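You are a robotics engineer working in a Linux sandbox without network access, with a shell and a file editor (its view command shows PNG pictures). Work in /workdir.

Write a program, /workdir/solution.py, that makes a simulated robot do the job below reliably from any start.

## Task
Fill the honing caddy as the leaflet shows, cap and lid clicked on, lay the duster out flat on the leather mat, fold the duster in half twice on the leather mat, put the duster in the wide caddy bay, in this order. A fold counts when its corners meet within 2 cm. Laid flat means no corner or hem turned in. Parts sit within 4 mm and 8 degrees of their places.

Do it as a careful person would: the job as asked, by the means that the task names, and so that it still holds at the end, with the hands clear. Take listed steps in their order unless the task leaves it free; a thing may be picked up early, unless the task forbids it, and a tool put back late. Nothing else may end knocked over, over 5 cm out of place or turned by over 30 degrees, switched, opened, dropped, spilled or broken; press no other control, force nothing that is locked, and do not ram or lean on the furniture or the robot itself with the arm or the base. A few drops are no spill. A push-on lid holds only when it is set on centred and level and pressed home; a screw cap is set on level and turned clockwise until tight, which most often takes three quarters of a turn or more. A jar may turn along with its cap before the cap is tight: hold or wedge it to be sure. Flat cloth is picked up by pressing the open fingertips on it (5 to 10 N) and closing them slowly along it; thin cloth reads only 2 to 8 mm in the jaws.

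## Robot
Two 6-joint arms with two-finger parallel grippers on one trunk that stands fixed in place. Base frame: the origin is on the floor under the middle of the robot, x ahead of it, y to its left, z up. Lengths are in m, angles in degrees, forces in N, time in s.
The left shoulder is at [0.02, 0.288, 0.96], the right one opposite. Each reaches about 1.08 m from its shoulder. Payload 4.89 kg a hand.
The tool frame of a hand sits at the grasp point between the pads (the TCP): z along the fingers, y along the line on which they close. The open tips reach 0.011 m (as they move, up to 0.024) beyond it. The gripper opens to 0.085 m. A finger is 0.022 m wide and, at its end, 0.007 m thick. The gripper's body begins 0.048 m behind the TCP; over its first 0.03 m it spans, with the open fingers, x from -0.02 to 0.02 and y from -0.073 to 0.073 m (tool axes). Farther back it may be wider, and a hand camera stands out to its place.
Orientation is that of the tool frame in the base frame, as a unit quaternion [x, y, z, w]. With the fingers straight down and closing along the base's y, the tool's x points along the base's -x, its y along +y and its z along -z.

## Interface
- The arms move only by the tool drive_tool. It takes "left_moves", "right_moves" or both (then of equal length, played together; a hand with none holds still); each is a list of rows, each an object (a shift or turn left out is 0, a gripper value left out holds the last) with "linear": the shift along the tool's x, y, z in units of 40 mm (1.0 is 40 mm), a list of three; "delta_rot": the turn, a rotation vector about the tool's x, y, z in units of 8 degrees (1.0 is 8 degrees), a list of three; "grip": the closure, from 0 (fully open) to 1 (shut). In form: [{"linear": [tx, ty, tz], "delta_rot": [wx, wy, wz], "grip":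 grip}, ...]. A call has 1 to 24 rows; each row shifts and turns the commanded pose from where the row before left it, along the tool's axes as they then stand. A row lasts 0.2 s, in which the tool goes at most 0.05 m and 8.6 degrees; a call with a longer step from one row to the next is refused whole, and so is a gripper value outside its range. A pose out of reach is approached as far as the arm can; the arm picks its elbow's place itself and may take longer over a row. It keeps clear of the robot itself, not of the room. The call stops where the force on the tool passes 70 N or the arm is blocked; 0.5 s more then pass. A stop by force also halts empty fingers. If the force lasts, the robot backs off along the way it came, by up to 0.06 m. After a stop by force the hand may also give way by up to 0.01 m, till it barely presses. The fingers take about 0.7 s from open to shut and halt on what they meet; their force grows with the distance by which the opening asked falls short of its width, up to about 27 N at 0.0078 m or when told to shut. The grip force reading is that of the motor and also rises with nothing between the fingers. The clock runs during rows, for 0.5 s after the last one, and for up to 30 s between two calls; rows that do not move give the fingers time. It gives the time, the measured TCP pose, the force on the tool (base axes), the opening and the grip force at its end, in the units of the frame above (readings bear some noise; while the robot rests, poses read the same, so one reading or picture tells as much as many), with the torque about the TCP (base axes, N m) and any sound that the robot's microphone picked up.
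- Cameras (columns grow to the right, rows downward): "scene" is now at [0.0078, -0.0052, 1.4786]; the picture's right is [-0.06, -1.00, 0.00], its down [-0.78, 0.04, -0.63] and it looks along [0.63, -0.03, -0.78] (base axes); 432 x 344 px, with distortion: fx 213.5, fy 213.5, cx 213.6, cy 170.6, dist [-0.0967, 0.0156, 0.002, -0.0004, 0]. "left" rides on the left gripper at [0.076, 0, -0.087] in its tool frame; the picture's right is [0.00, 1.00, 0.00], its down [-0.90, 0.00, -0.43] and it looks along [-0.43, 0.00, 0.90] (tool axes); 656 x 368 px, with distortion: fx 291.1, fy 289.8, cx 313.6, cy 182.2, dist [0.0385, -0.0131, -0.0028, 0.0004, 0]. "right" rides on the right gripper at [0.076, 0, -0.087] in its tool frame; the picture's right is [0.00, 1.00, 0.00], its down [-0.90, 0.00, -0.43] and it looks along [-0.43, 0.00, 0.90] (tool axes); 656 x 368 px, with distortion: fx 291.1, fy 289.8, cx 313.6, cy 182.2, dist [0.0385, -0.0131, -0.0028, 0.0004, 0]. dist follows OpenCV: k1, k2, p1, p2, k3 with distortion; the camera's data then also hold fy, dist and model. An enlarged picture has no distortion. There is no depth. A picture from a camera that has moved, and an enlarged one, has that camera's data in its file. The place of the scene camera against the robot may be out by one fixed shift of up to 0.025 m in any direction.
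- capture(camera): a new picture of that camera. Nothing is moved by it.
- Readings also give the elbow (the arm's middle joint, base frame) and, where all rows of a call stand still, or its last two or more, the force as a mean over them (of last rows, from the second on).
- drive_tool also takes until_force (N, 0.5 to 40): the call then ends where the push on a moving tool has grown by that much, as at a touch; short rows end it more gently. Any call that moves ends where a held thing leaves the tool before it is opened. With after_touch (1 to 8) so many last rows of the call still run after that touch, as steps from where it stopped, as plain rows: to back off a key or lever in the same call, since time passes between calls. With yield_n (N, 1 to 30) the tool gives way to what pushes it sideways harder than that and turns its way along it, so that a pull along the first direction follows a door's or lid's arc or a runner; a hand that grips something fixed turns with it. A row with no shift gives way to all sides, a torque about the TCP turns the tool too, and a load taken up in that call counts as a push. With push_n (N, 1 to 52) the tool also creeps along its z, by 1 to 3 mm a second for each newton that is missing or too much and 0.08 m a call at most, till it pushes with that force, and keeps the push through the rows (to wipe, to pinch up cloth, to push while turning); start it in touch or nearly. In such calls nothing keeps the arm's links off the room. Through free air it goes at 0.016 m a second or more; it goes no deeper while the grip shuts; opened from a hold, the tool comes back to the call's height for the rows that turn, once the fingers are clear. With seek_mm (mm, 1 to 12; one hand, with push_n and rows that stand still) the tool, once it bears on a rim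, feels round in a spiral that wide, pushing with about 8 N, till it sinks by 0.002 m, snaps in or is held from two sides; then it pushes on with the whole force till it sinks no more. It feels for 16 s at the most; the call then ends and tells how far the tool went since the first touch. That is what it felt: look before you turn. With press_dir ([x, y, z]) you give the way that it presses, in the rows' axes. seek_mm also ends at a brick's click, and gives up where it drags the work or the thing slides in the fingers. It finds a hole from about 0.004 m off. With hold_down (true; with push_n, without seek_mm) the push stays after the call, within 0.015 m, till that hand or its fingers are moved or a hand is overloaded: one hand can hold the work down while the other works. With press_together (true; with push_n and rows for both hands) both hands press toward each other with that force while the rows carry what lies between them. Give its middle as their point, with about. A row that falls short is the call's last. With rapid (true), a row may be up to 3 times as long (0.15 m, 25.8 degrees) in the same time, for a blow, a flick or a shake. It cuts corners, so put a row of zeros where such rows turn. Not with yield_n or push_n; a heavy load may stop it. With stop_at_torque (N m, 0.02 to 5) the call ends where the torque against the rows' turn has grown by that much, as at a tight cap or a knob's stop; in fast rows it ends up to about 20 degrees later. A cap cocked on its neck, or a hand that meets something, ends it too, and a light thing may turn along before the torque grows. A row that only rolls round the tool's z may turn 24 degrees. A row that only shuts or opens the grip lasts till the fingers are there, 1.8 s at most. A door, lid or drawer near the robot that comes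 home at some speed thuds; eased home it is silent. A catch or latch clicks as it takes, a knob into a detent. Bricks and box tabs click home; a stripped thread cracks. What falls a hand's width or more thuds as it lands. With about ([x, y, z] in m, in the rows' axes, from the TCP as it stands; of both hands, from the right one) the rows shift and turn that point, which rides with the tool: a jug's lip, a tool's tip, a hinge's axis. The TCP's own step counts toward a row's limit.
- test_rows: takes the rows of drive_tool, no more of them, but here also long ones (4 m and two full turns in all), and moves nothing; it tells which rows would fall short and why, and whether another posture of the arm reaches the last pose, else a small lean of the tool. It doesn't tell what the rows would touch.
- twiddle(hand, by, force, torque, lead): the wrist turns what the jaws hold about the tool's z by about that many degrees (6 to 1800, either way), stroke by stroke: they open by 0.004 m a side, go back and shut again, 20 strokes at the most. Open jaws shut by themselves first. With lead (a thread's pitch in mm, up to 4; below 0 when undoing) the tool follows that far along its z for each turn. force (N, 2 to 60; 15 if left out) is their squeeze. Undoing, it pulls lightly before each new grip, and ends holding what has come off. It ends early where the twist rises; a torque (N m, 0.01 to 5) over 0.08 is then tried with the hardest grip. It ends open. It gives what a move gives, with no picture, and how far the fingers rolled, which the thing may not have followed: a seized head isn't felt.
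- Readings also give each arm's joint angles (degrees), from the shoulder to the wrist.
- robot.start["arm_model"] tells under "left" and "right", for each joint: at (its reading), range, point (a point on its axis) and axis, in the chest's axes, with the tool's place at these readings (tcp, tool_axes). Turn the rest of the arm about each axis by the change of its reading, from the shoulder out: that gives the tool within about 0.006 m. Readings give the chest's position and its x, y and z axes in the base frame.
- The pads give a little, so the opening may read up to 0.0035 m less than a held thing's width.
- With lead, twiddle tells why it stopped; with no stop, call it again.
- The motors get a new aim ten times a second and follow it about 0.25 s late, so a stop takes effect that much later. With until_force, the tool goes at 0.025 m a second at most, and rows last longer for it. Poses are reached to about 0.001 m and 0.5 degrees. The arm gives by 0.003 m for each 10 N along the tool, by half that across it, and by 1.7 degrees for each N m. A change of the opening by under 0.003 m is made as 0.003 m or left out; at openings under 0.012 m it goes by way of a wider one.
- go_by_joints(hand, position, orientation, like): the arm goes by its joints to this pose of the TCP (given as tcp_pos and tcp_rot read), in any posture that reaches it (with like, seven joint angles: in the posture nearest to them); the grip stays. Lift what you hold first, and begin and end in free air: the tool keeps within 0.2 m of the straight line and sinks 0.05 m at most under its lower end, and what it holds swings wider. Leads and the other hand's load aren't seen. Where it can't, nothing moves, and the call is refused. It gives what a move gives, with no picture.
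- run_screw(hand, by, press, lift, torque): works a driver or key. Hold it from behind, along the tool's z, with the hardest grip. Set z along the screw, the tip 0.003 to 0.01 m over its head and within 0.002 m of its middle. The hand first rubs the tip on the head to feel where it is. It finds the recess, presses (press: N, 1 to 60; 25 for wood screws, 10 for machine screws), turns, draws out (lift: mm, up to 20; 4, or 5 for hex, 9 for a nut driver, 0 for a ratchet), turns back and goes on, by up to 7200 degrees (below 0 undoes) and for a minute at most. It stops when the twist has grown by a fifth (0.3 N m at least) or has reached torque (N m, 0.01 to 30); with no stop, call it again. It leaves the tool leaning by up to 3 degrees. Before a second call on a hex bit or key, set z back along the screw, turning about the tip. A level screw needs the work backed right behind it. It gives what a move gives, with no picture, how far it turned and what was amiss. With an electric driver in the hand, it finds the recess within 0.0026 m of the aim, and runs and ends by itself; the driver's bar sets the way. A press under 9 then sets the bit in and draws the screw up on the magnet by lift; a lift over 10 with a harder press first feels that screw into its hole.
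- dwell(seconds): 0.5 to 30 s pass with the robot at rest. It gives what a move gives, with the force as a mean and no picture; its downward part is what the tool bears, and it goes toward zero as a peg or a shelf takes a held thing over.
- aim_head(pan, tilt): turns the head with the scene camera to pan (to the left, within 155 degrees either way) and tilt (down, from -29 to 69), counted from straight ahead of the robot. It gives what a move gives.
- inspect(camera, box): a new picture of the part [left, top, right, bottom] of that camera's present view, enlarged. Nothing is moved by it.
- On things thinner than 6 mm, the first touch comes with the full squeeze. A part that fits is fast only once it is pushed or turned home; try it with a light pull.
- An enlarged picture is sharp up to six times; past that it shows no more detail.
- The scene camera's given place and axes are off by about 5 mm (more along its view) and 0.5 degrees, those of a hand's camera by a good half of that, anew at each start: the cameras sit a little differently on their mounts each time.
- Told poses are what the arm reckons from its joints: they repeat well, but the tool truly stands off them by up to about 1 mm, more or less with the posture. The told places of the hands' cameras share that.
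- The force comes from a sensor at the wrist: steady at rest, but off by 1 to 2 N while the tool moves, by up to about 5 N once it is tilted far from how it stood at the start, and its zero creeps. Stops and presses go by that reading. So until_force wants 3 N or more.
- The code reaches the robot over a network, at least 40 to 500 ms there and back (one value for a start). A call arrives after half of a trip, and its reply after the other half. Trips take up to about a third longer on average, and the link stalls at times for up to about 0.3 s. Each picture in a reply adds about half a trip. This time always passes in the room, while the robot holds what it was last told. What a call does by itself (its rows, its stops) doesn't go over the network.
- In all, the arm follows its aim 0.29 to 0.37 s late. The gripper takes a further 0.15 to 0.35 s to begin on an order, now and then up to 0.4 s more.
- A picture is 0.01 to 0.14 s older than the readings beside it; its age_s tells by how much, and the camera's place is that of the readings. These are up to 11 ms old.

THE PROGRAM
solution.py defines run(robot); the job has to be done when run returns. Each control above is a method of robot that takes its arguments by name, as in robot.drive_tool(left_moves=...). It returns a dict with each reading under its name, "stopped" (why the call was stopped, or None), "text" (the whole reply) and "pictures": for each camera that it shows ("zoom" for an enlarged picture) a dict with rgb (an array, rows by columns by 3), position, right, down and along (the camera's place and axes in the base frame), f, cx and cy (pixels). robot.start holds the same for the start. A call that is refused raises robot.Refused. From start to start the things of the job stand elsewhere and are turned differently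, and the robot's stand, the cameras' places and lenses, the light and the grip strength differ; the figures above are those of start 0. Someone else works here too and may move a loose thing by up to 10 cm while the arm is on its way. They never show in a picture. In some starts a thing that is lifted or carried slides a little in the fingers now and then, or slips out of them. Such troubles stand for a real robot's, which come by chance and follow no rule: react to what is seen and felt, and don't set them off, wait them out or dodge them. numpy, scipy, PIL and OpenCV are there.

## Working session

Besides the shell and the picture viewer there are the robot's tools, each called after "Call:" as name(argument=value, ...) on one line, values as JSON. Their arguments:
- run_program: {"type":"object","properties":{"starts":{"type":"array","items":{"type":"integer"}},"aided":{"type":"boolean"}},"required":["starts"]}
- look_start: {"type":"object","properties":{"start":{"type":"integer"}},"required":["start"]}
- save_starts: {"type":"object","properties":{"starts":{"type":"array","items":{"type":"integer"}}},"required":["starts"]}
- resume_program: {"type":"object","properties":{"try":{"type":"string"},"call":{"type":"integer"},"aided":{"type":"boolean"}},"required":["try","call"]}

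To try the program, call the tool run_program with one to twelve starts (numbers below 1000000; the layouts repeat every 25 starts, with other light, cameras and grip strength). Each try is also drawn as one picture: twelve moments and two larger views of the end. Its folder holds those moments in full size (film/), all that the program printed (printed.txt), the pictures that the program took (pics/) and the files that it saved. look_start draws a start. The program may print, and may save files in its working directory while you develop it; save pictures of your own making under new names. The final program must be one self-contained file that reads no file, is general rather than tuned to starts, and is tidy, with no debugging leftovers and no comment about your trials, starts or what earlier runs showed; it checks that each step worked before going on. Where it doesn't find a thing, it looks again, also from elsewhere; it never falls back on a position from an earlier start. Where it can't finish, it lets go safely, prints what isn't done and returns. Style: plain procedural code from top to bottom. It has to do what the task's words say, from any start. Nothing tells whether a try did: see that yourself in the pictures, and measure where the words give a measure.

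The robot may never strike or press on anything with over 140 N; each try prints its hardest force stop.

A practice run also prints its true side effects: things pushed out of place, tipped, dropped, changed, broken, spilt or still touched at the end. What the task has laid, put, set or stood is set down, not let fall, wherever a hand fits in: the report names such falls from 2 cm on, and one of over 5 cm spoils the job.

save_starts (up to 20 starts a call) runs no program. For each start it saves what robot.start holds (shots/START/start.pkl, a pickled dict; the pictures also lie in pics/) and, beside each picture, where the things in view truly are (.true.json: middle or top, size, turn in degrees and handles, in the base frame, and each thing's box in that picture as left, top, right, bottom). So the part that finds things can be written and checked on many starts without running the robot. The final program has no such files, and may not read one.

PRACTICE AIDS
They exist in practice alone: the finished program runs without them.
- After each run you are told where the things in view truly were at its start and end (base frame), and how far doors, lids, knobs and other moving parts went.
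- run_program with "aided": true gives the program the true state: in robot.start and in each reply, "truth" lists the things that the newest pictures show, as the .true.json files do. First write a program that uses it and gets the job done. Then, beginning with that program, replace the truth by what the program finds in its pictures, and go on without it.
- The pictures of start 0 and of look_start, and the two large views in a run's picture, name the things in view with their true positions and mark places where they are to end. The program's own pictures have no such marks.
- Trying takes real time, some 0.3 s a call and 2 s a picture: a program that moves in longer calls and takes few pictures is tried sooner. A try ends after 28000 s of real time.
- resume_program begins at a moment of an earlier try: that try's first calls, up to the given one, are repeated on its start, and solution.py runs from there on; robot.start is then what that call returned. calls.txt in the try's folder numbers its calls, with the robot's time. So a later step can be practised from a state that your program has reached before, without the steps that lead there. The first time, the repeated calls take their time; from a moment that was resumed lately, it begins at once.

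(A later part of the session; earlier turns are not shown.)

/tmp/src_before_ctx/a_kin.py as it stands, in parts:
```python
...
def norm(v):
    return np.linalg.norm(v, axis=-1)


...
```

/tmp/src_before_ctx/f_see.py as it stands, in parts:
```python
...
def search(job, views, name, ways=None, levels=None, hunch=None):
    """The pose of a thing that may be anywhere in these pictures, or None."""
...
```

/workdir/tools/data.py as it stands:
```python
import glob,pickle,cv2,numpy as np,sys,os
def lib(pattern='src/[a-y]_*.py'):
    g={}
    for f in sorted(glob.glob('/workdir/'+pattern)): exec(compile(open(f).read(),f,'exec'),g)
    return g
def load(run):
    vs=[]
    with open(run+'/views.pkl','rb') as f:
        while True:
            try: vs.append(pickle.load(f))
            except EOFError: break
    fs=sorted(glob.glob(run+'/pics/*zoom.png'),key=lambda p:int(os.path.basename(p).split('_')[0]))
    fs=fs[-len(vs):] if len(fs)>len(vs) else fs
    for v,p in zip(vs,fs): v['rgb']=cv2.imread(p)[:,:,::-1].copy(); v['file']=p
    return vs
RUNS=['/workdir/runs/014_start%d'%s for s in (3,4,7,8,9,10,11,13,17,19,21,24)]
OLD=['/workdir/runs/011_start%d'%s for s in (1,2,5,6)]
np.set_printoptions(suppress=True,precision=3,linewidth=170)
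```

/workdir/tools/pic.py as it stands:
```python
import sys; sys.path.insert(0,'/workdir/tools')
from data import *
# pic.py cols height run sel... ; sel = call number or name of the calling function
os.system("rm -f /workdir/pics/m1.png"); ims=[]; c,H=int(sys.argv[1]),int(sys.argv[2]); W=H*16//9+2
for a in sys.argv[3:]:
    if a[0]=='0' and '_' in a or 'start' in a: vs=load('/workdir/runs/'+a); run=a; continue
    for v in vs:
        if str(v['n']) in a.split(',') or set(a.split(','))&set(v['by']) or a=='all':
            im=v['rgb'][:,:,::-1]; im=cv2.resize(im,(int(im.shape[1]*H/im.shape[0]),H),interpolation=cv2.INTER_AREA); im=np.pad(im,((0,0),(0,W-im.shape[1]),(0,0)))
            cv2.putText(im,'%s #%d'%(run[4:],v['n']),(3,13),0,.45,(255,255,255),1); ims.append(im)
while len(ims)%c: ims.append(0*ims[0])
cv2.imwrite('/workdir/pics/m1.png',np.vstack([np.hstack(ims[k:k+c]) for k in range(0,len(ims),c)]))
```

View /workdir/pics/m1.png

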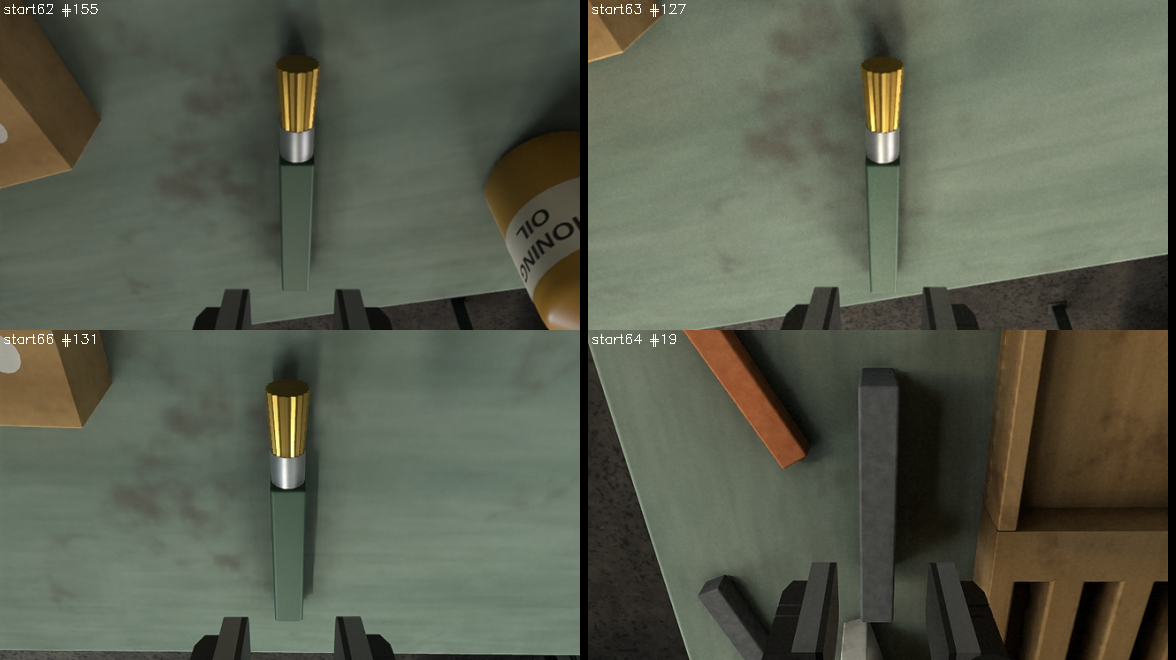

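```bash
cd /workdir; awk '/> seat_part pot/{f=1} f{print} /CADDY/{exit}' runs/050_start65/log.txt | grep -v ' 0 dots' | cut -c1-190 | head -90
```

```text
#135 > seat_part pot
#135  < plan_step True cost 6.5 45/b40/r-9 -> 45/b34/r74 
#135  > take pot
#136   . 213.4 {'rapid': True} r6 [1076.2 -454.9  847.7] F[ 0.4 -1.5  0.3] g56.0 
#138   . 214.7 {} r1 [1077.2 -454.1  838.5] F[ 0.7 -1.4  0.1] g56.0 
#139   . 217.6 {'until_force': 5} r11 [1077.2 -454.1  788.9] F[ 0.8 -1.3 -0.2] g56.0 
#140   . 219.9 {} r2 [1077.1 -454.1  788.9] F[ 0.5 -1.   0.1] g44.0 
#141   . 221.5 {} r4 [1077.1 -454.5  837.9] F[ 1.1 -1.5 -1.9] g44.0 
#141  < take ok 
#142  . 225.6 {} r16 [ 961.7 -281.3  836.4] F[ 1.8  0.  -0.4] g44.0 
#143   fit held_as_seen pot [-1.1 -0.4  0.2] [0.1 0.1 0. ] match 0.68 seen 1.42
#143   fit held_as_seen pot [-1.1  1.4  0.5] [ 1.9  0.8 -0. ] match 0.77 seen 1.42
#143  < held_as_seen [0. 0. 0.] [0. 0. 0.]TRUE off [ 0.4 -0.3 -0.6] tilt 0 
#143  < caddy_by_dots 1 dots [ 0.3  1.2 -0.1] [0. 0. 0.] 
#143  fit refresh_caddy caddy [0. 0. 0.] [0. 0. 0.] match 0.00 seen 0.00
#143  > insert pot
#144   . 227.1 {} r2 [ 961.9 -280.4  823.6] F[ 2.1 -0.3  0.2] g44.0 
#145   . 228.1 {} r1 [ 961.  -281.7  822.7] F[ 2.1 -0.2 -0.4] g44.0 
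#146   . 229.0 {} r1 [ 962.2 -280.6  823.6] F[ 2.3 -0.3 -0.7] g44.0 
#147   . 232.5 {'until_force': 4} r11 [ 962.  -280.5  796.9] F[ 3.  -0.7  2. ] g44.0 !! stopped in row 11 (right hand): touch
#147  < insert True 
#148  . 233.5 {} r1 [ 962.  -280.5  797.3] F[ 2.7 -0.1  0.2] g44.0 
#149  . 235.1 {} r2 [ 961.8 -280.5  797.8] F[ 2.5 -0.2  1.1] g48.8 
#150  . 236.8 {} r5 [ 962.1 -280.6  857.8] F[ 1.7 -0.3  0.2] g48.8 
#151  fit carry pot [-1.  -0.2  0.8] [-0.3  0.   0. ] match 0.91 seen 1.41
#151  < caddy_by_dots 1 dots [-0.  -0.3  0. ] [ 0.  0. -0.] 
#151  fit refresh_caddy caddy [-0. -0.  0.] [ 0.  0. -0.] match 1.00 seen 0.06
#151 < seat_part True 
#151 > seat_part bottle
#151  < plan_step True cost 1.5 12/b52/r1 -> 12/b55/r-40 
#151  > take bottle
#152   . 240.0 {'rapid': True} r8 [ 927.1 -612.9  862. ] F[ 0.9 -0.4  0. ] g56.0 
#154   . 241.3 {} r1 [ 927.3 -612.6  851.2] F[ 0.5 -1.   0. ] g56.0 
#155   . 244.2 {'until_force': 5} r11 [ 926.9 -613.9  799.9] F[ 0.9 -0.8  0.4] g56.0 
#156   . 246.3 {} r2 [ 927.1 -613.8  800.3] F[ 0.7 -0.6  1. ] g43.2 
#157   . 247.9 {} r4 [ 927.2 -613.6  850.1] F[-0.2 -1.3 -1.8] g43.2 
#157  < take ok 
#158  . 251.8 {} r15 [ 915.4 -235.4  845. ] F[-0.3 -1.1 -1.5] g43.2 
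#159   fit held_as_seen bottle [-0.8 -1.1 -3. ] [ 0.  -0.1  0. ] match 0.80 seen 1.03
#159   fit held_as_seen bottle [-0.1 -0.4 -4.8] [-0.1  0.2  0. ] match 0.85 seen 1.05
#159  < held_as_seen [0. 0. 0.] [0. 0. 0.]TRUE off [ 0.1  0.  -5. ] tilt 0 
#159  fit refresh_caddy caddy [ 0.  -0.4  0. ] [ 0.  0. -0.] match 0.85 seen 0.20
#159  > insert bottle
#160   . 253.3 {} r2 [ 914.  -234.3  835.5] F[-0.5 -0.8 -0.9] g43.2 
#161   . 254.3 {} r1 [ 913.1 -235.5  833.6] F[-0.1 -0.3 -0.9] g43.2 
#162   . 255.2 {} r1 [ 914.3 -235.6  835.1] F[ 0.3 -1.2 -1.1] g43.2 
#163   . 258.4 {'until_force': 4} r12 [ 914.2 -235.3  812.8] F[ 0.9 -0.7  0.2] g43.2 !! stopped in row 12 (right hand): touch
#164   . 259.3 {} r1 [ 914.2 -235.3  815.4] F[ 0.1 -0.5 -1.2] g43.2 
#165   . 260.9 {'until_force': 4} r4 [ 914.2 -235.4  812.8] F[-0.7 -0.3 -0.1] g43.2 !! stopped in row 4 (right hand): touch
#166   . 261.9 {} r1 [ 914.5 -234.4  815.6] F[-0.8 -0.9 -1.5] g43.2 
#167   . 263.4 {'until_force': 4} r4 [ 914.2 -234.3  812.6] F[-0.2 -0.6  0.5] g43.2 !! stopped in row 4 (right hand): touch
#168   . 264.4 {} r1 [ 914.  -233.7  816. ] F[ 0.  -1.8 -1.7] g43.2 
#169   . 266.1 {'until_force': 4} r4 [ 913.9 -233.9  812.9] F[ 0.6 -1.  -0.3] g43.2 !! stopped in row 4 (right hand): touch
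#169  < insert False 
#170  . 267.4 {} r3 [ 913.4 -233.8  825.2] F[ 1.5 -2.1 -1.5] g43.2 
#171  . 268.8 {} r3 [ 913.4 -234.8  845.9] F[-0.3 -0.5 -1.2] g43.2 
#172   fit held_as_seen bottle [-0.7 -1.  -3.1] [ 0.  -0.1  0. ] match 0.76 seen 0.98
#172   fit held_as_seen bottle [ 0.1 -0.2 -5.3] [-0.  0.  0.] match 0.88 seen 1.03
#172  < held_as_seen [0. 0. 0.] [0. 0. 0.]TRUE off [ 0.1  0.4 -4.9] tilt 1 
#172  fit refresh_caddy caddy [-0.1 -0.3  0. ] [ 0.  0. -0.] match 0.92 seen 0.19
#172  > insert bottle
#173   . 270.5 {} r2 [ 914.3 -234.7  835.8] F[ 0.  -0.3 -0.5] g43.2 
#174   . 271.5 {} r1 [ 913.7 -234.9  834.3] F[-0.3 -0.8 -0.4] g43.2 
#175   . 274.4 {'until_force': 4} r11 [ 913.9 -235.2  813. ] F[ 0.2 -1.3  0.4] g43.2 !! stopped in row 11 (right hand): touch
#176   . 275.4 {} r1 [ 914.  -235.6  815.4] F[ 1.2  1.5 -2.1] g43.2 
#177   . 276.9 {'until_force': 4} r4 [ 914.7 -235.7  812.9] F[-0.3 -0.7  0.2] g43.2 !! stopped in row 4 (right hand): touch
#177  < insert False 
#178  . 278.3 {} r3 [ 914.5 -235.8  824.9] F[-0.6  0.2 -1.6] g43.2 
#179  . 279.6 {} r3 [ 913.  -235.3  846.1] F[ 0.1 -0.7 -1.4] g43.2 
#180   fit held_as_seen bottle [-0.7 -1.  -2.7] [-0.  -0.1 -0. ] match 0.77 seen 1.00
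#180   fit held_as_seen bottle [ 0.1 -0.2 -5.3] [-0.1  0.1  0. ] match 0.90 seen 1.05
#180  < held_as_seen [0. 0. 0.] [0. 0. 0.]TRUE off [ 0.5 -0.1 -5.2] tilt 0 
#180  fit refresh_caddy caddy [-0.1 -0.3  0. ] [ 0.  0. -0.] match 0.92 seen 0.19
#180  > insert bottle
#181   . 281.2 {} r2 [ 914.7 -235.3  834.9] F[-0.1 -0.5 -1.1] g43.2 
#182   . 282.1 {} r1 [ 913.2 -235.4  834.1] F[-0.3 -0.9 -1.8] g43.2 
#183   . 283.1 {} r1 [ 913.3 -234.4  835. ] F[-0.5 -0.8 -1.7] g43.2 
#184   . 286.0 {'until_force': 4} r11 [ 913.5 -234.1  812.9] F[ 0.1 -1.   0.3] g43.2 !! stopped in row 11 (right hand): touch
#184  < insert False 
#185  . 287.4 {} r3 [ 913.5 -234.6  824.8] F[-0.1 -0.6 -1.4] g43.2 
#186  . 290.6 {} r12 [ 928.5 -613.5  837.2] F[ 0.5 -0.9 -1.2] g42.8 
#186  > set_down bottle
#187   . 291.7 {} r2 [ 928.9 -614.   834.4] F[ 4.2 -3.6 22.6] g43.2 
#188   . 292.9 {'until_force': 3} r10 [ 928.9 -614.2  834. ] F[ 0.2 -0.5  3.3] g43.2 !! stopped in row 3 (right hand): touch
#188  < set_down False 
#189  . 293.9 {} r1 [ 928.9 -614.2  834. ] F[ 0.7 -0.5  0.6] g43.2 
#190  . 295.4 {} r2 [ 930.1 -614.2  833.9] F[-0.3 -0.9  0. ] g49.2 
#191  . 297.2 {} r5 [ 929.6 -613.9  893.6] F[ 0.2 -0.5  0.1] g49.2 
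#192  fit carry bottle [-0.8 -1.1 -0. ] [-0.  0. -0.] match 0.01 seen 1.39
#192  > survey
```

```bash
cd /workdir; awk '/> seat_part fine bench/{f=1} f{print} /> seat_part fine slip/{exit}' runs/050_start70/log.txt | grep -v ' 0 dots' | cut -c1-170 | head -64; echo ......;  awk '/> seat_part cap/{f=1} f{print} /CADDY/{exit}' runs/050_start70/log.txt | grep -v ' 0 dots' | cut -c1-170 | head -60
```

```text
#56 > seat_part fine bench stone
#56  < plan_step True cost 3.2 37/b41/r31 -> 37/b75/r45 
#56  > take fine bench stone
#57   . 94.9 {'rapid': True} r6 [1018.8 -547.5  850.7] F[ 0.6  0.7 -1. ] g26.0 
#59   . 96.6 {} r1 [1017.7 -546.3  840.4] F[ 0.3  0.  -0.6] g26.0 
#60   . 99.5 {'until_force': 5} r10 [1017.9 -546.5  790.2] F[-0.3  0.5 -0.7] g26.0 
#61   . 101.5 {} r2 [1018.  -546.3  790.2] F[ 0.5  1.6 -0.1] g14.0 
#62   . 103.2 {} r4 [1017.6 -546.4  839.9] F[ 0.4  0.4 -2.5] g14.0 
#62  < take ok 
#63  . 106.0 {} r9 [ 880.3 -309.3  836.4] F[ 0.3  0.5 -2.4] g14.0 
#64   fit held_as_seen fine bench stone [ 0.3 -0.9 -0.6] [-0.  0.  0.] match 0.93 seen 0.69
#64   fit held_as_seen fine bench stone [ 3.9 -4.3 -3.3] [-1.9 -1.8  0.2] match 0.95 seen 0.67
#64  < held_as_seen [0. 0. 0.] [0. 0. 0.]TRUE off [ 1.  -0.9 -0.4] tilt 0 
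#64  < caddy_by_dots 2 dots [-0.6 -0.3 -0.1] [0.  0.  0.1] 
#64  > insert fine bench stone
#65   . 107.8 {} r2 [ 878.2 -309.5  824.7] F[-0.1  1.  -1.1] g14.0 
#66   . 108.9 {} r1 [ 878.3 -309.8  824.2] F[-0.1  1.1 -1.2] g14.0 
#67   . 110.1 {} r1 [ 879.7 -309.9  823.5] F[ 0.3  1.7 -1.9] g14.0 
#68   . 111.9 {'until_force': 4} r11 [ 879.  -309.1  818.9] F[-0.3  1.7 -1.2] g14.0 !! stopped in row 5 (right hand): touch
#68  < insert False 
#69  . 113.4 {} r3 [ 879.  -310.2  830.7] F[ 0.4  0.6 -2.3] g14.0 
#70  . 115.0 {} r3 [ 879.4 -309.3  836.6] F[ 0.7  0.8 -2.7] g14.0 
#71   fit held_as_seen fine bench stone [ 0.4 -0.3 -0.7] [-0.  0. -0.] match 0.91 seen 0.72
#71   fit held_as_seen fine bench stone [ 2.4 -2.5 -2.5] [-1.1 -1.1  0. ] match 0.98 seen 0.69
#71  < held_as_seen [0. 0. 0.] [0. 0. 0.]TRUE off [ 1.  -1.2 -0.5] tilt 0 
#71  < caddy_by_dots 2 dots [-0.2  0.2 -0.1] [0. 0. 0.] 
#71  > insert fine bench stone
#72   . 116.8 {} r2 [ 878.3 -310.2  824.1] F[ 0.5  0.7 -1.8] g14.0 
#73   . 118.0 {} r1 [ 878.6 -309.2  823.8] F[ 0.   0.7 -2. ] g14.0 
#74   . 119.2 {} r1 [ 878.6 -309.4  824.3] F[ 0.4  0.7 -2. ] g14.0 
#75   . 120.8 {'until_force': 4} r11 [ 878.6 -309.3  819.5] F[ 0.   1.2 -1.4] g14.0 !! stopped in row 4 (right hand): touch
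#75  < insert False 
#76  . 122.4 {} r3 [ 878.9 -309.7  831. ] F[ 0.   0.9 -1.9] g14.0 
#77  . 123.9 {} r3 [ 878.2 -309.9  835.9] F[-0.1  1.3 -2.2] g14.0 
#78   fit held_as_seen fine bench stone [ 0.4 -0.7 -0.4] [-0.  0.  0.] match 0.95 seen 0.69
#78   fit held_as_seen fine bench stone [ 2.7 -3.  -2.3] [-1.2 -1.1  0.2] match 0.93 seen 0.69
#78  < held_as_seen [0. 0. 0.] [0. 0. 0.]TRUE off [ 1.3 -0.5  0.2] tilt 1 
#78  < caddy_by_dots 2 dots [ 0.3 -0.1  0. ] [ 0.  0. -0.] 
#78  > insert fine bench stone
#79   . 125.8 {} r2 [ 879.2 -309.3  824.4] F[-0.2  1.2 -2.1] g14.0 
#80   . 127.0 {} r1 [ 878.2 -309.6  823.7] F[-0.2  1.9 -2.1] g14.0 
#81   . 128.1 {} r1 [ 879.2 -309.5  824.5] F[-0.3  2.1 -2.4] g14.0 
#82   . 129.7 {'until_force': 4} r11 [ 879.4 -309.7  819.1] F[-1.   1.5 -1.6] g14.0 !! stopped in row 4 (right hand): touch
#83   . 130.9 {} r1 [ 878.4 -310.9  822.5] F[ 0.1  1.  -2.5] g14.0 
#84   . 132.6 {'until_force': 4} r11 [ 878.4 -310.3  819.3] F[-0.4  2.  -1.1] g14.0 !! stopped in row 4 (right hand): touch
#84  < insert False 
#85  . 134.1 {} r3 [ 878.6 -310.9  831.3] F[ 0.   1.4 -2.4] g14.0 
#86  . 136.8 {} r9 [1019.6 -546.5  827.9] F[ 0.9  0.8 -2.2] g14.0 
#86  > set_down fine bench stone
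#87   . 138.2 {} r2 [1018.9 -547.2  809.9] F[-0.4  0.5 -1.5] g14.0 
#88   . 140.9 {'until_force': 3} r10 [1018.7 -546.2  790.2] F[0.5 0.6 0.3] g14.0 !! stopped in row 10 (right hand): touch
#88  < set_down True 
#89  . 142.1 {} r1 [1018.6 -546.1  790.4] F[ 0.3  1.  -1.8] g14.0 
#90  . 143.7 {} r2 [1018.7 -546.2  790.7] F[ 0.   1.  -0.5] g19.2 
#91  . 145.8 {} r6 [1018.8 -546.4  850.6] F[ 0.9  1.  -0.9] g19.2 
#92  fit carry fine bench stone [ 1.5 -1.2 -1.4] [-0.1 -0.1 -0.4] match 0.89 seen 0.83
#92  < plan_step True cost 3.2 37/b41/r31 -> 37/b75/r44 
#92  > take fine bench stone
#93   . 147.9 {'rapid': True} r3 [1018.8 -547.2  850.5] F[ 0.8  0.6 -0.6] g26.4 
#95   . 149.5 {} r1 [1018.7 -547.2  841. ] F[-0.1  0.7 -0.7] g26.4 
#96   . 152.7 {'until_force': 5} r11 [1020.5 -547.6  790.9] F[-0.6  1.5 -0.6] g26.4 
#97   . 154.4 {} r2 [1020.4 -547.6  790.7] F[-0.7  0.9 -0.2] g14.0 
#98   . 156.2 {} r4 [1020.1 -547.6  840.5] F[ 0.6  0.7 -2.2] g14.0 
#98  < take ok 
......
#257 > seat_part cap
#257  < plan_step True cost 1.9 22/b113/r0 -> 22/b52/r1 
#257  > take cap
#258   . 453.1 {'rapid': True} r7 [ 686.9 -269.7  831.8] F[ 1.8  1.  -0.4] g29.6 
#260   . 454.8 {} r1 [ 687.1 -270.6  821.1] F[ 0.3  1.2 -0.4] g29.6 
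#261   . 457.9 {'until_force': 5} r11 [ 687.1 -270.9  770.5] F[0.6 1.7 0.7] g29.6 
#262   . 459.8 {} r2 [ 687.1 -270.9  770.4] F[0.4 1.9 0.5] g17.5 
#263   . 461.6 {} r4 [ 686.6 -270.7  820.7] F[ 0.9  1.6 -0.1] g17.5 
#263  < take ok 
#264  . 464.6 {} r10 [ 952.7 -196.5  896.8] F[0.6 1.7 0.5] g17.5 
#265   fit held_as_seen cap [-0.2  0.3 -0.3] [0. 0. 0.] match 0.52 seen 0.39
#265   fit held_as_seen cap [13.7  1.  -9.7] [  1.4 -20.8  -0.1] match 0.73 seen 0.52
#265  < held_as_seen [-9.1  0.  14.2] [  0.  -20.8  -0. ]TRUE off [-0.3  0.1  0.4] tilt 0 
#265  fit refresh_caddy caddy [0. 0. 0.] [0. 0. 0.] match 0.00 seen 0.00
#265  > press_on cap
#266   . 466.8 {} r3 [ 952.5 -195.3  895.2] F[ 0.4  0.7 -0.3] g17.5 
#267   . 467.9 {} r1 [ 951.5 -195.3  895.2] F[ 0.   0.5 -0.8] g17.5 
#268   . 469.1 {} r1 [ 950.8 -195.   894.5] F[0.8 1.  0.3] g17.5 !! right hand out of reach, approached as far as the arm can: row 1 (row 1: joint 3 at its end (1 is at t
#269   . 472.8 {'until_force': 4} r14 [ 950.3 -195.7  868.9] F[-0.3  1.3  0.3] g17.5 
#270   . 475.8 {'until_force': 24} r10 [ 949.7 -195.5  855. ] F[-0.2  1.3  1.7] g17.5 
#271   . 477.9 {'until_force': 10} r10 [ 949.6 -194.8  854.2] F[-0.5  1.2  1.2] g17.5 !! stopped in row 7 (right hand): touch
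#271  < press_on False 
#272  . 479.4 {} r3 [ 950.4 -196.   865. ] F[ 0.4  0.3 -0.3] g17.5 
#272  !! travel failed right [ 953.7 -195.   909.8]
#273  . 482.3 {} r9 [ 689.2 -271.3  822.7] F[0.8 0.9 0. ] g17.5 
#273  > set_down cap
#274   . 483.6 {} r2 [ 689.1 -270.4  803.8] F[-0.4  0.4  0.4] g17.5 
#275   . 486.6 {'until_force': 3} r10 [ 689.5 -270.5  776.3] F[0.  0.7 0. ] g17.5 
#275  < set_down True 
#276  . 487.7 {} r1 [ 689.4 -270.5  776.3] F[0.  0.6 0.1] g17.5 
#277  . 489.5 {} r2 [ 689.4 -270.5  776.3] F[-0.3  0.7  0.1] g22.7 
#278  . 491.6 {} r6 [ 688.4 -270.3  837.1] F[ 0.1  0.2 -1. ] g22.7 
#279  fit carry cap [-1.5  0.7 -0.9] [ 0.1  0.1 -0.1] match 0.20 seen 0.95
#279  > survey
#280   . 493.4 {} r2 [ 688.9 -269.5  889.6] F[0.3 0.5 0.2] g22.7 
#281   . 495.8 {'rapid': True} r7 [ 566.     7.8 1140.6] F[-0.5  0.4 -0.1] g85.2 
#283   . 498.2 {'rapid': True} r5 [ 721.3 -148.6 1140.5] F[-0.8  0.7  0.2] g85.2 
#285   . 500.6 {'rapid': True} r5 [ 837.7 -318.5 1133.7] F[ 0.   1.1 -1.2] g85.2 
#287   . 502.9 {'rapid': True} r5 [ 911.  -464.4 1106.2] F[ 0.2  1.9 -1.1] g85.2 
#288  < survey ok 
#288  > find_caddy
#288   < caddy_by_dots 3 dots [0.2 0.4 0. ] [0. 0. 0.] 
#288   < caddy_by_dots 3 dots [0.  0.1 0. ] [0. 0. 0.] 
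#288  < find_caddy True 
#288  < find_parts missing [] 
#288  < plan_step True cost 1.9 22/b115/r1 -> 22/b52/r2 
#288  > take cap
#289   . 508.3 {'rapid': True} r8 [ 676.2 -268.7  829. ] F[0.9 1.7 0.3] g30.0 
#291   . 509.9 {} r1 [ 676.1 -268.5  821.2] F[ 0.7  1.4 -0.1] g30.0 
#292   . 513.0 {'until_force': 5} r11 [ 675.  -268.4  771. ] F[1.1 1.3 0.1] g30.0 
#293   . 514.8 {} r2 [ 675.  -268.4  771. ] F[1.2 1.8 0.4] g17.5 
#294   . 516.5 {} r4 [ 674.6 -268.4  820.7] F[ 0.7  1.7 -1.2] g17.5 
#294  < take ok 
#295  . 519.5 {} r10 [ 951.1 -195.7  897.6] F[0.7 1.9 0.3] g17.5 
#296   fit held_as_seen cap [-0.1 -0.2 -0.1] [-0. -0.  0.] match 0.54 seen 0.38
#296   fit held_as_seen cap [13.1  0.8 -8.9] [  1.3 -22.2  -0.2] match 0.82 seen 0.53
#296  < held_as_seen [-8.8 -0.  13.1] [  0.  -22.2  -0. ]TRUE off [0.5 0.3 0.3] tilt 1 
#296  < caddy_by_dots 1 dots [-0.6 -0.4 -0. ] [0. 0. 0.] 
#296  fit refresh_caddy caddy [0. 0. 0.] [0. 0. 0.] match 0.00 seen 0.00
#296  > press_on cap
```

```bash
cd /workdir; awk '/> seat_part bottle/{f=1} f{print} /CADDY/{exit}' runs/050_start72/log.txt | grep -v ' 0 dots' | cut -c1-170 | head -52; python tools/pic.py 2 330 050_start70 265,64 050_start72 deliver; python - <<'E'
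import cv2
im=cv2.imread('/workdir/pics/m1.png'); print(im.shape); import numpy as np; cv2.imwrite('/workdir/pics/m1.png', np.vstack([im[:330],im[330*5:330*7]]))
E
```

```text
#174 > seat_part bottle
#174  < plan_step True cost 6.1 45/b19/r-9 -> 45/b43/r70 
#174  > take bottle
#175   . 292.9 {'rapid': True} r7 [1115.6 -403.   859.7] F[ 2.1  1.8 -3. ] g56.8 
#177   . 294.4 {} r1 [1112.1 -403.7  851.4] F[ 1.5  1.6 -3. ] g56.4 
#178   . 297.5 {'until_force': 5} r11 [1111.8 -404.1  799.8] F[ 1.9  1.8 -2.9] g56.4 
#179   . 300.0 {} r2 [1111.7 -404.1  799.8] F[ 1.7  1.8 -2.8] g43.1 
#180   . 301.6 {} r4 [1112.2 -404.   848.5] F[ 1.3  1.7 -4.2] g43.1 
#180  < take ok 
#181  . 305.5 {} r14 [ 930.9 -194.4  847.3] F[ 2.5 -1.6 -3. ] g42.8 
#182   fit held_as_seen bottle [-0.3  0.4 -1.9] [-0.  0. -0.] match 0.51 seen 1.05
#182   fit held_as_seen bottle [ 1.9 -3.8 -4.5] [-3.1 -1.7  0. ] match 0.59 seen 1.16
#182  < held_as_seen [0. 0. 0.] [0. 0. 0.]TRUE off [ 0.9 -2.4 -4.6] tilt 1 
#182  < caddy_by_dots 1 dots [-0.1  2.2 -0.2] [ 0.   0.  -0.1] 
#182  fit refresh_caddy caddy [0. 0. 0.] [0. 0. 0.] match 0.00 seen 0.00
#182  > insert bottle
#183   . 307.2 {} r2 [ 930.1 -192.2  834.6] F[ 2.1 -1.2 -2.9] g42.8 
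#184   . 308.3 {} r1 [ 931.  -191.3  833.4] F[ 2.1 -1.2 -3. ] g42.8 
#185   . 309.4 {} r1 [ 930.2 -192.3  834.4] F[ 2.6 -1.  -3.3] g42.8 
#186   . 312.4 {'until_force': 4} r11 [ 930.3 -192.4  812.5] F[ 2.5 -1.3 -1.6] g42.8 !! stopped in row 11 (right hand): touch
#186  < insert False 
#187  . 313.9 {} r3 [ 930.1 -192.3  824.2] F[ 2.1 -1.3 -3.3] g42.8 
#188  . 315.4 {} r3 [ 930.4 -192.6  845.6] F[ 2.3 -1.5 -3.1] g42.8 
#189   fit held_as_seen bottle [-0.5  1.  -1.9] [ 0.  0. -0.] match 0.55 seen 1.02
#189   fit held_as_seen bottle [ 1.4 -2.9 -4.8] [-1.7 -0.9 -0. ] match 0.63 seen 1.14
#189  < held_as_seen [0. 0. 0.] [0. 0. 0.]TRUE off [ 1.3 -2.2 -4.9] tilt 0 
#189  < caddy_by_dots 1 dots [-0.   0.8 -0.1] [ 0.  0. -0.] 
#189  fit refresh_caddy caddy [0. 0. 0.] [0. 0. 0.] match 0.00 seen 0.00
#189  > insert bottle
#190   . 317.2 {} r2 [ 930.7 -190.7  833.9] F[ 2.4 -1.5 -2.8] g42.8 
#191   . 318.3 {} r1 [ 930.7 -191.6  833.7] F[ 2.2 -1.3 -2.9] g42.8 
#192   . 319.3 {} r1 [ 930.7 -192.   834.8] F[ 2.4 -1.4 -2.8] g42.8 
#193   . 322.7 {'until_force': 4} r12 [ 930.5 -191.9  812.4] F[ 2.6 -1.6 -1.6] g42.8 !! stopped in row 12 (right hand): touch
#193  < insert False 
#194  . 324.1 {} r3 [ 930.5 -192.1  824.1] F[ 2.5 -1.1 -3.5] g42.8 
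#195  . 325.6 {} r3 [ 930.4 -190.7  846.2] F[ 2.3 -1.7 -3.3] g42.8 
#196   fit held_as_seen bottle [-0.4  1.  -2. ] [ 0.  0. -0.] match 0.55 seen 1.02
#196   fit held_as_seen bottle [ 1.6 -3.1 -5. ] [-2.1 -1.2  0. ] match 0.66 seen 1.14
#196  < held_as_seen [0. 0. 0.] [0. 0. 0.]TRUE off [ 1.4 -3.1 -4.5] tilt 1 
#196  < caddy_by_dots 1 dots [-0.1 -0.2  0. ] [0. 0. 0.] 
#196  fit refresh_caddy caddy [0. 0. 0.] [0. 0. 0.] match 1.00 seen 0.09
#196  > insert bottle
#197   . 327.4 {} r2 [ 930.2 -191.7  833.7] F[ 2.2 -1.3 -3. ] g42.8 
#198   . 330.5 {'until_force': 4} r11 [ 930.6 -191.7  812.2] F[ 2.4 -1.5 -2. ] g42.8 !! stopped in row 11 (right hand): touch
#198  < insert False 
#199  . 332.0 {} r3 [ 930.6 -192.   823.8] F[ 2.4 -1.1 -3.1] g42.8 
#200  . 335.5 {} r13 [1114.2 -402.2  838.2] F[ 1.7  1.6 -3.8] g42.8 
#200  > set_down bottle
#201   . 336.8 {} r2 [1115.  -403.4  819.9] F[ 1.6  1.7 -4. ] g42.8 
#202   . 339.2 {'until_force': 3} r10 [1115.6 -403.2  804.6] F[ 1.9  2.  -2.3] g42.8 !! stopped in row 8 (right hand): touch
#202  < set_down True 
#203  . 340.4 {} r1 [1115.6 -403.2  804.6] F[ 2.   1.6 -2.8] g42.8 
(9240, 1176, 3)
```

View /workdir/pics/m1.png

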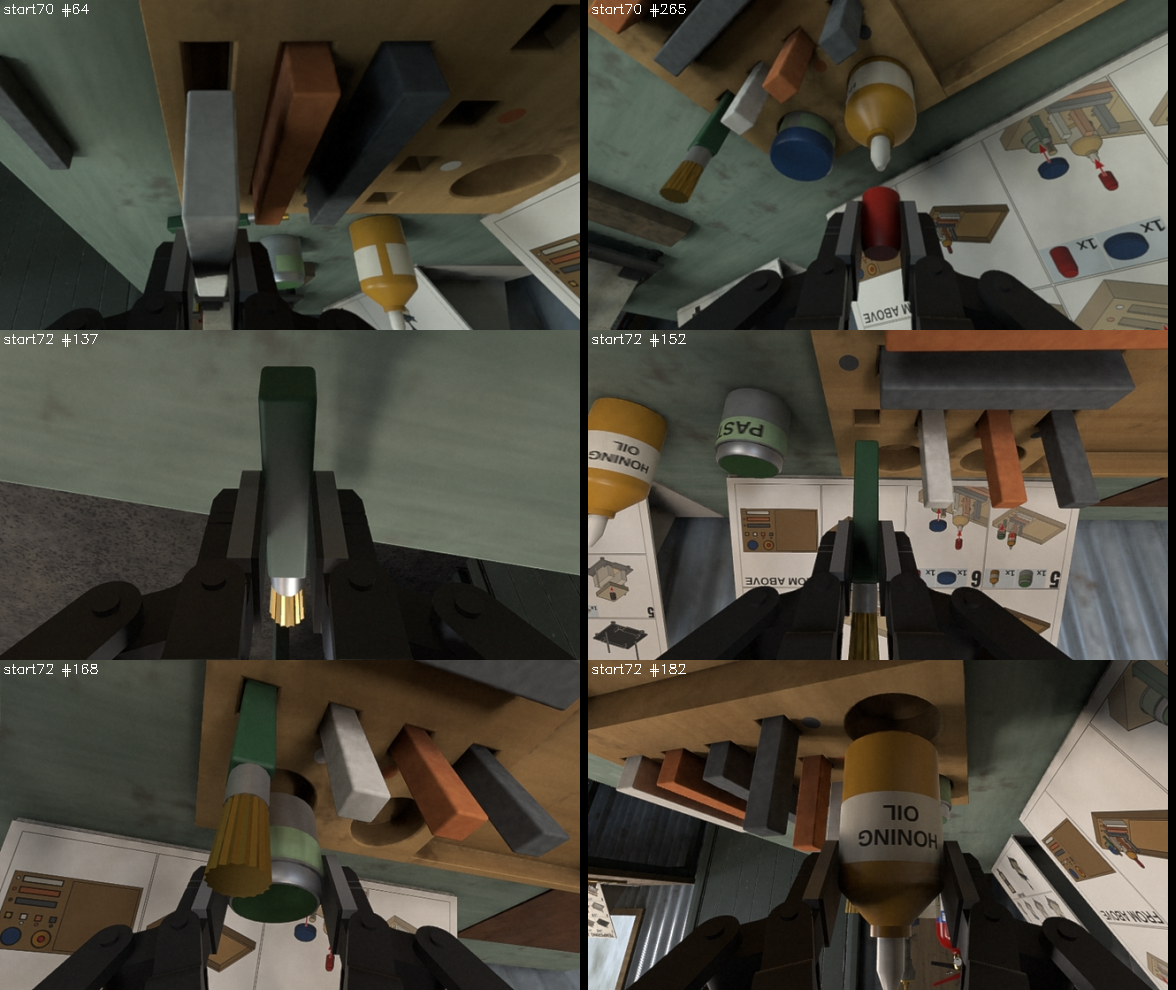

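```bash
cd /workdir; cat > tools/slides.py <<'E'
import re,glob,sys,numpy as np
np.set_printoptions(suppress=True,precision=1,linewidth=200)
v=lambda s:np.array(s.split(),float)
rows=[]
for f in sorted(glob.glob('runs/*/log.txt')):
    if f[5:8]<sys.argv[1]: continue
    L=open(f).read().split('\n')
    for i,l in enumerate(L):
        m=re.search(r'< held_as_seen \[(.*?)\] \[(.*?)\]TRUE off \[(.*?)\] tilt (\d+)',l)
        if m:
            a=re.search(r'(#\d+) +fit held_as_seen (.*?) \[(.*?)\] \[(.*?)\] match (\S+) seen (\S+)',L[i-2]); b=re.search(r'(#\d+) +fit held_as_seen (.*?) \[(.*?)\] \[(.*?)\] match (\S+) seen (\S+)',L[i-1])
            if not a or not b: continue
            res=next((x.split('< ')[1] for x in L[i+1:i+40] if re.search('< (insert|press_on|set_down)',x)),'')
            rows.append((f[5:-8],a[1],a[2],v(m[3]),int(m[4]),v(a[3]),float(a[5]),v(b[3]),v(b[4]),float(b[5]),np.any(v(m[1])),res))
print(len(rows))
for r in rows:
    if np.linalg.norm(r[3])>2.6 or r[10] or 'False' in r[11]: print(*r[:3],'true',r[3],r[4],'| firm',r[6],'slid',r[7],r[8],r[9],'ACC' if r[10] else '',r[11])
for n in sorted({r[2].split()[-2 if 'stone' in r[2] else -1] for r in rows}):
    R=[r for r in rows if n in r[2] and np.linalg.norm(r[3])<2.6]
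    e=np.array([np.linalg.norm(r[7]-r[3]) for r in R]); print(n,len(R),'true xy',np.percentile([np.linalg.norm(r[3][:2]) for r in R],[50,90,100]),'slid err',np.percentile(e,[50,90,100]),'firm match',np.percentile([100*r[6] for r in R],[0,10,50]))
E
python tools/slides.py 012 | cut -c1-170 | awk '!/050_start70 .*cap/ || c++<2' | awk '!/050_start72 .*(cap|lid)/ || d++<2'
```

```text
324
016_start34 #113 medium slip stone true [ 0.6  0.5 -1.6] 0 | firm 1.0 slid [ 1.  -0.6 -1.2] [ 2.4  2.4 -0. ] 1.0  insert False 
016_start43 #57 fine bench stone true [ 1.1 -0.8 -0.5] 0 | firm 0.89 slid [ 1.7 -2.6 -2. ] [-1.3 -1.2  0.4] 0.86  insert False 
016_start43 #163 pot true [-0.1 -0.1 -3. ] 0 | firm 0.77 slid [-0.5 -0.5 -1.2] [ 0.3 -0.4  0. ] 0.77  insert True 
016_start44 #186 bottle true [ 0.7 -0.  -2.7] 0 | firm 0.8 slid [ 0.7  0.7 -2. ] [ 0.6 -0.5 -0. ] 0.81  insert True 
023_start26 #82 medium bench stone true [-0.4  0.4  0.5] 1 | firm 1.0 slid [-1.1  0.1  0.8] [1.5 1.1 0.2] 0.77  insert False 
023_start30 #242 cap true [ 0.3  0.4 -1. ] 0 | firm 0.54 slid [15.7  0.8 -9.9] [  1.  -20.4  -0.1] 0.8 ACC press_on False 
023_start31 #25 coarse bench stone true [-2.8  3.1  0.9] 1 | firm 0.98 slid [-1.2  1.2 -1.6] [-0.9 -0.8 -0.1] 1.0  insert False 
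023_start31 #32 coarse bench stone true [-3.2  2.5  0.3] 1 | firm 0.95 slid [-1.3  1.1 -1.9] [-0.9 -0.7 -0. ] 1.0  insert False 
023_start31 #39 coarse bench stone true [-2.9  3.2  0.4] 1 | firm 0.86 slid [-1.1  1.  -2.1] [-1.1 -1.  -0. ] 1.0  insert False 
023_start31 #92 fine bench stone true [-0.3 -0.1 -2.8] 1 | firm 0.97 slid [ 1.1 -1.4 -5.6] [-1.9 -2.1  0.2] 1.0  insert False 
023_start31 #101 fine bench stone true [-0.5  0.  -3.2] 0 | firm 0.92 slid [ 1.  -1.5 -5.4] [-1.6 -2.   0.2] 0.95  insert False 
023_start31 #108 fine bench stone true [-0.4 -0.3 -2.9] 1 | firm 1.0 slid [ 1.1 -1.6 -5.3] [-1.9 -2.1  0.1] 1.0  insert False 
023_start31 #313 cap true [-0.4  1.   1.5] 1 | firm 0.79 slid [ 0.3 -0.1  0.1] [-0.1 -0.8  0. ] 0.79  press_on False 
023_start31 #319 cap true [0.5 0.3 1.3] 1 | firm 0.79 slid [ 0.6 -0.1  0.1] [-0.1 -1.  -0. ] 0.72  press_on False 
023_start31 #326 cap true [-5.1  1.3  6.8] 65 | firm 0.59 slid [-4.2  0.4  4.9] [0.3 2.9 0. ] 0.82 ACC press_on False 
023_start35 #98 medium slip stone true [-0.3 -0.1  0.3] 180 | firm 0.97 slid [1.5 1.  0.4] [ 0.6 -0.9  0. ] 0.96  insert False 
023_start35 #122 coarse slip stone true [ 0.6 -0.4 -3.8] 179 | firm 0.97 slid [-0.2 -0.2 -3.3] [0.9 0.6 0. ] 1.0  insert True 
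023_start35 #237 cap true [ 0.9 -0.4 -1.1] 0 | firm 0.65 slid [ 15.3   1.6 -10. ] [  2.1 -20.8  -0.1] 0.86 ACC press_on False 
023_start35 #268 cap true [-0.2  0.3 -1.7] 0 | firm 0.57 slid [ 15.7   1.5 -11.5] [  1.7 -17.8   0. ] 0.85 ACC press_on False 
023_start35 #299 cap true [ 1.  -0.4 -1. ] 3 | firm 0.54 slid [ 15.6   1.4 -11.7] [ 0.7 -7.8  0. ] 0.85 ACC press_on False 
023_start35 #306 cap true [-11.4  -0.6  12.9] 10 | firm 0.79 slid [ 3.7  0.3 -4. ] [-0.2  1.8 -0. ] 0.93  press_on False 
023_start35 #313 cap true [-11.1  -1.3  12.8] 9 | firm 0.68 slid [ 4.1  0.5 -4.1] [-0.   0.1 -0. ] 0.76  press_on False 
023_start35 #344 cap true [ 0.3  0.5 -0.9] 0 | firm 0.54 slid [ 14.1   2.6 -10.2] [  3.8 -20.6  -0. ] 0.8 ACC set_down True 
023_start35 #369 cap true [ 0.3 -0.5 -1.4] 0 | firm 0.54 slid [ 15.4   2.9 -10.8] [  3.4 -18.9  -0.1] 0.79 ACC set_down True 
023_start35 #385 cap true [ 0.9  0.3 -0.8] 0 | firm 0.54 slid [ 14.9   2.7 -10.4] [  3.5 -18.8  -0.1] 0.8 ACC set_down True 
023_start37 #69 fine slip stone true [ 0.4 -0.3 -3.2] 0 | firm 0.72 slid [-0.1 -0.1 -4.3] [3.  3.3 0. ] 0.9 ACC insert True 
050_start62 #77 fine slip stone true [0.4 0.1 1.4] 1 | firm 0.88 slid [-0.3 -0.4 -0.3] [0.  0.2 0. ] 0.9  insert False 
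050_start62 #86 fine slip stone true [ 0.4 -0.4  1.5] 0 | firm 0.82 slid [-1.9  0.7  0.8] [1.4 1.8 0.1] 0.87  insert False 
050_start62 #92 fine slip stone true [ 0.4 -0.4  2. ] 0 | firm 0.8 slid [ 0.2 -1.3 -0.1] [-1.5 -1.3  0. ] 0.85  insert False 
050_start63 #117 coarse slip stone true [ 0.6 -0.6 -2.7] 180 | firm 1.0 slid [-0.2  0.1 -2.5] [ 0.3  0.3 -0. ] 1.0  insert True 
050_start64 #120 coarse slip stone true [-0.8 -0.8 -2.8] 180 | firm 1.0 slid [ 0.5 -0.4 -1.6] [0.6 0.6 0. ] 1.0  insert True 
050_start64 #183 pot true [-0.2  0.1 -0.9] 0 | firm 0.89 slid [ 0.1 -0.  -0.5] [-0.2  0.3  0. ] 0.9  insert False 
050_start64 #190 pot true [-0.3  0.4 -0.9] 1 | firm 0.89 slid [-0.  -0.  -0.4] [-0.2  0.2  0. ] 0.9  insert False 
050_start65 #57 fine bench stone true [ 0.6 -0.1  0.1] 1 | firm 1.0 slid [ 0.4 -1.5 -0.8] [-0.5 -0.5  0.6] 0.95  insert False 
050_start65 #159 bottle true [ 0.1  0.  -5. ] 0 | firm 0.8 slid [-0.1 -0.4 -4.8] [-0.1  0.2  0. ] 0.85  insert False 
050_start65 #172 bottle true [ 0.1  0.4 -4.9] 1 | firm 0.76 slid [ 0.1 -0.2 -5.3] [-0.  0.  0.] 0.88  insert False 
050_start65 #180 bottle true [ 0.5 -0.1 -5.2] 0 | firm 0.77 slid [ 0.1 -0.2 -5.3] [-0.1  0.1  0. ] 0.9  insert False 
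050_start66 #41 medium bench stone true [ 0.4 -0.3 -0.6] 1 | firm 1.0 slid [ 0.4 -1.  -1. ] [-0.9 -1.2  0.1] 1.0  insert False 
050_start66 #96 medium slip stone true [ 0.2 -0.8 -0.9] 0 | firm 1.0 slid [ 0.4 -1.1 -1.1] [3.9 3.9 0. ] 1.0  insert False 
050_start67 #101 medium slip stone true [ 0.8  0.2 -0.4] 1 | firm 0.97 slid [ 0.8  0.2 -1.2] [ 4.4  3.6 -0. ] 0.97  insert False 
050_start67 #108 medium slip stone true [ 0.1  0.  -0.4] 0 | firm 1.0 slid [ 0.6  0.1 -1.3] [ 3.6  2.9 -0.1] 1.0  insert False 
050_start67 #202 pot true [-0.2 -0.3  0.1] 0 | firm 0.72 slid [-1.  -0.4  1.1] [ 0.2 -0.4 -0. ] 0.73  insert False 
050_start67 #207 pot true [-0.2 -0.2 -0. ] 0 | firm 0.72 slid [-1.  -0.3  0.5] [ 0.2 -0.4  0. ] 0.72  insert False 
050_start68 #103 coarse slip stone true [ 1.4 -1.4  0.2] 177 | firm 0.71 slid [ 3.1 -3.3  0.4] [-2.3 -2.4 -0. ] 1.0 ACC insert True 
050_start69 #25 coarse bench stone true [-0.6  1.6 -1.4] 0 | firm 0.92 slid [ 1.5 -0.4 -3.1] [-3.7 -4.  -0.4] 0.86  insert False 
050_start69 #48 medium bench stone true [-0.5  1.4 -4.2] 1 | firm 0.89 slid [ 1.  -0.3 -4.7] [-1.6 -1.8 -0.1] 1.0  insert False 
050_start69 #55 medium bench stone true [-0.2  1.  -3.8] 0 | firm 0.89 slid [ 0.9 -0.3 -5. ] [-1.5 -1.5  0. ] 1.0  insert True 
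050_start69 #87 pot true [-0.8  1.  -6.1] 0 | firm 0.16 slid [-0.7  0.1 -5.1] [0.1 0.1 0. ] 0.84 ACC set_down True 
050_start69 #117 medium slip stone true [-0.2  0.4 -1.3] 0 | firm 0.95 slid [ 1.   0.1 -1.5] [ 1.5  1.7 -0.1] 0.95  insert False 
050_start69 #124 medium slip stone true [-0.4  1.2 -1.7] 0 | firm 0.98 slid [ 0.8  0.3 -1.4] [ 1.7  1.8 -0.1] 0.98  insert False 
050_start69 #148 coarse slip stone true [-0.1  1.3 -2.9] 179 | firm 1.0 slid [ 0.3 -0.2 -0.1] [ 0.4  0.3 -0. ] 1.0  insert True 
050_start70 #41 medium bench stone true [ 0.5 -0.6  0.2] 0 | firm 1.0 slid [ 0.6 -0.7 -1.3] [-2.  -2.   0.1] 0.97  insert False 
050_start70 #64 fine bench stone true [ 1.  -0.9 -0.4] 0 | firm 0.93 slid [ 3.9 -4.3 -3.3] [-1.9 -1.8  0.2] 0.95  insert False 
050_start70 #71 fine bench stone true [ 1.  -1.2 -0.5] 0 | firm 0.91 slid [ 2.4 -2.5 -2.5] [-1.1 -1.1  0. ] 0.98  insert False 
050_start70 #78 fine bench stone true [ 1.3 -0.5  0.2] 1 | firm 0.95 slid [ 2.7 -3.  -2.3] [-1.2 -1.1  0.2] 0.93  insert False 
050_start70 #265 cap true [-0.3  0.1  0.4] 0 | firm 0.52 slid [13.7  1.  -9.7] [  1.4 -20.8  -0.1] 0.73 ACC press_on False 
050_start70 #296 cap true [0.5 0.3 0.3] 1 | firm 0.54 slid [13.1  0.8 -8.9] [  1.3 -22.2  -0.2] 0.82 ACC press_on False 
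050_start71 #55 fine bench stone true [-0.7  0.5 -3.1] 0 | firm 1.0 slid [ 0.5 -0.1 -4.5] [-2.2 -1.7  0. ] 1.0  insert True 
050_start71 #246 cap true [ 0.9 -0.4 -1.7] 0 | firm 0.54 slid [ 14.8   1.2 -10.2] [  1.7 -20.8   0. ] 0.78 ACC press_on False 
050_start71 #275 cap true [ 0.6 -0.6 -1.1] 0 | firm 0.52 slid [ 14.9   1.3 -11. ] [  1.7 -19.6   0.1] 0.68 ACC press_on False 
050_start72 #104 coarse slip stone true [ 0.4 -1.7 -1.8] 179 | firm 1.0 slid [ 1.  -0.6 -2.6] [-0.2  0.   0. ] 1.0  insert False 
050_start72 #111 coarse slip stone true [ 0.7 -1.5 -2.3] 180 | firm 1.0 slid [ 1.3 -0.9 -6.6] [0.1 0.4 0. ] 1.0  insert False 
bench 73 true xy [0.8 1.6 2.2] slid err [ 2.1  3.7 12.6] firm match [ 65.  92. 100.]
bottle 18 true xy [0.8 1.3 2.1] slid err [2.1 2.9 5.1] firm match [48.  53.  70.5]
brush 31 true xy [0.7 1.4 2.2] slid err [ 1.8  6.3 13.6] firm match [31. 53. 94.]
cap 51 true xy [0.8 1.5 1.8] slid err [15.1 17.8 19.3] firm match [52. 54. 70.]
lid 20 true xy [0.7 1.2 1.5] slid err [ 1.6  9.5 12.7] firm match [38.  57.9 73. ]
pot 30 true xy [0.7 1.2 1.5] slid err [1.4 2.2 2.8] firm match [49.  69.9 83.5]
slip 71 true xy [0.6 1.1 2. ] slid err [ 1.5  6.1 10.1] firm match [47. 77. 97.]
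```

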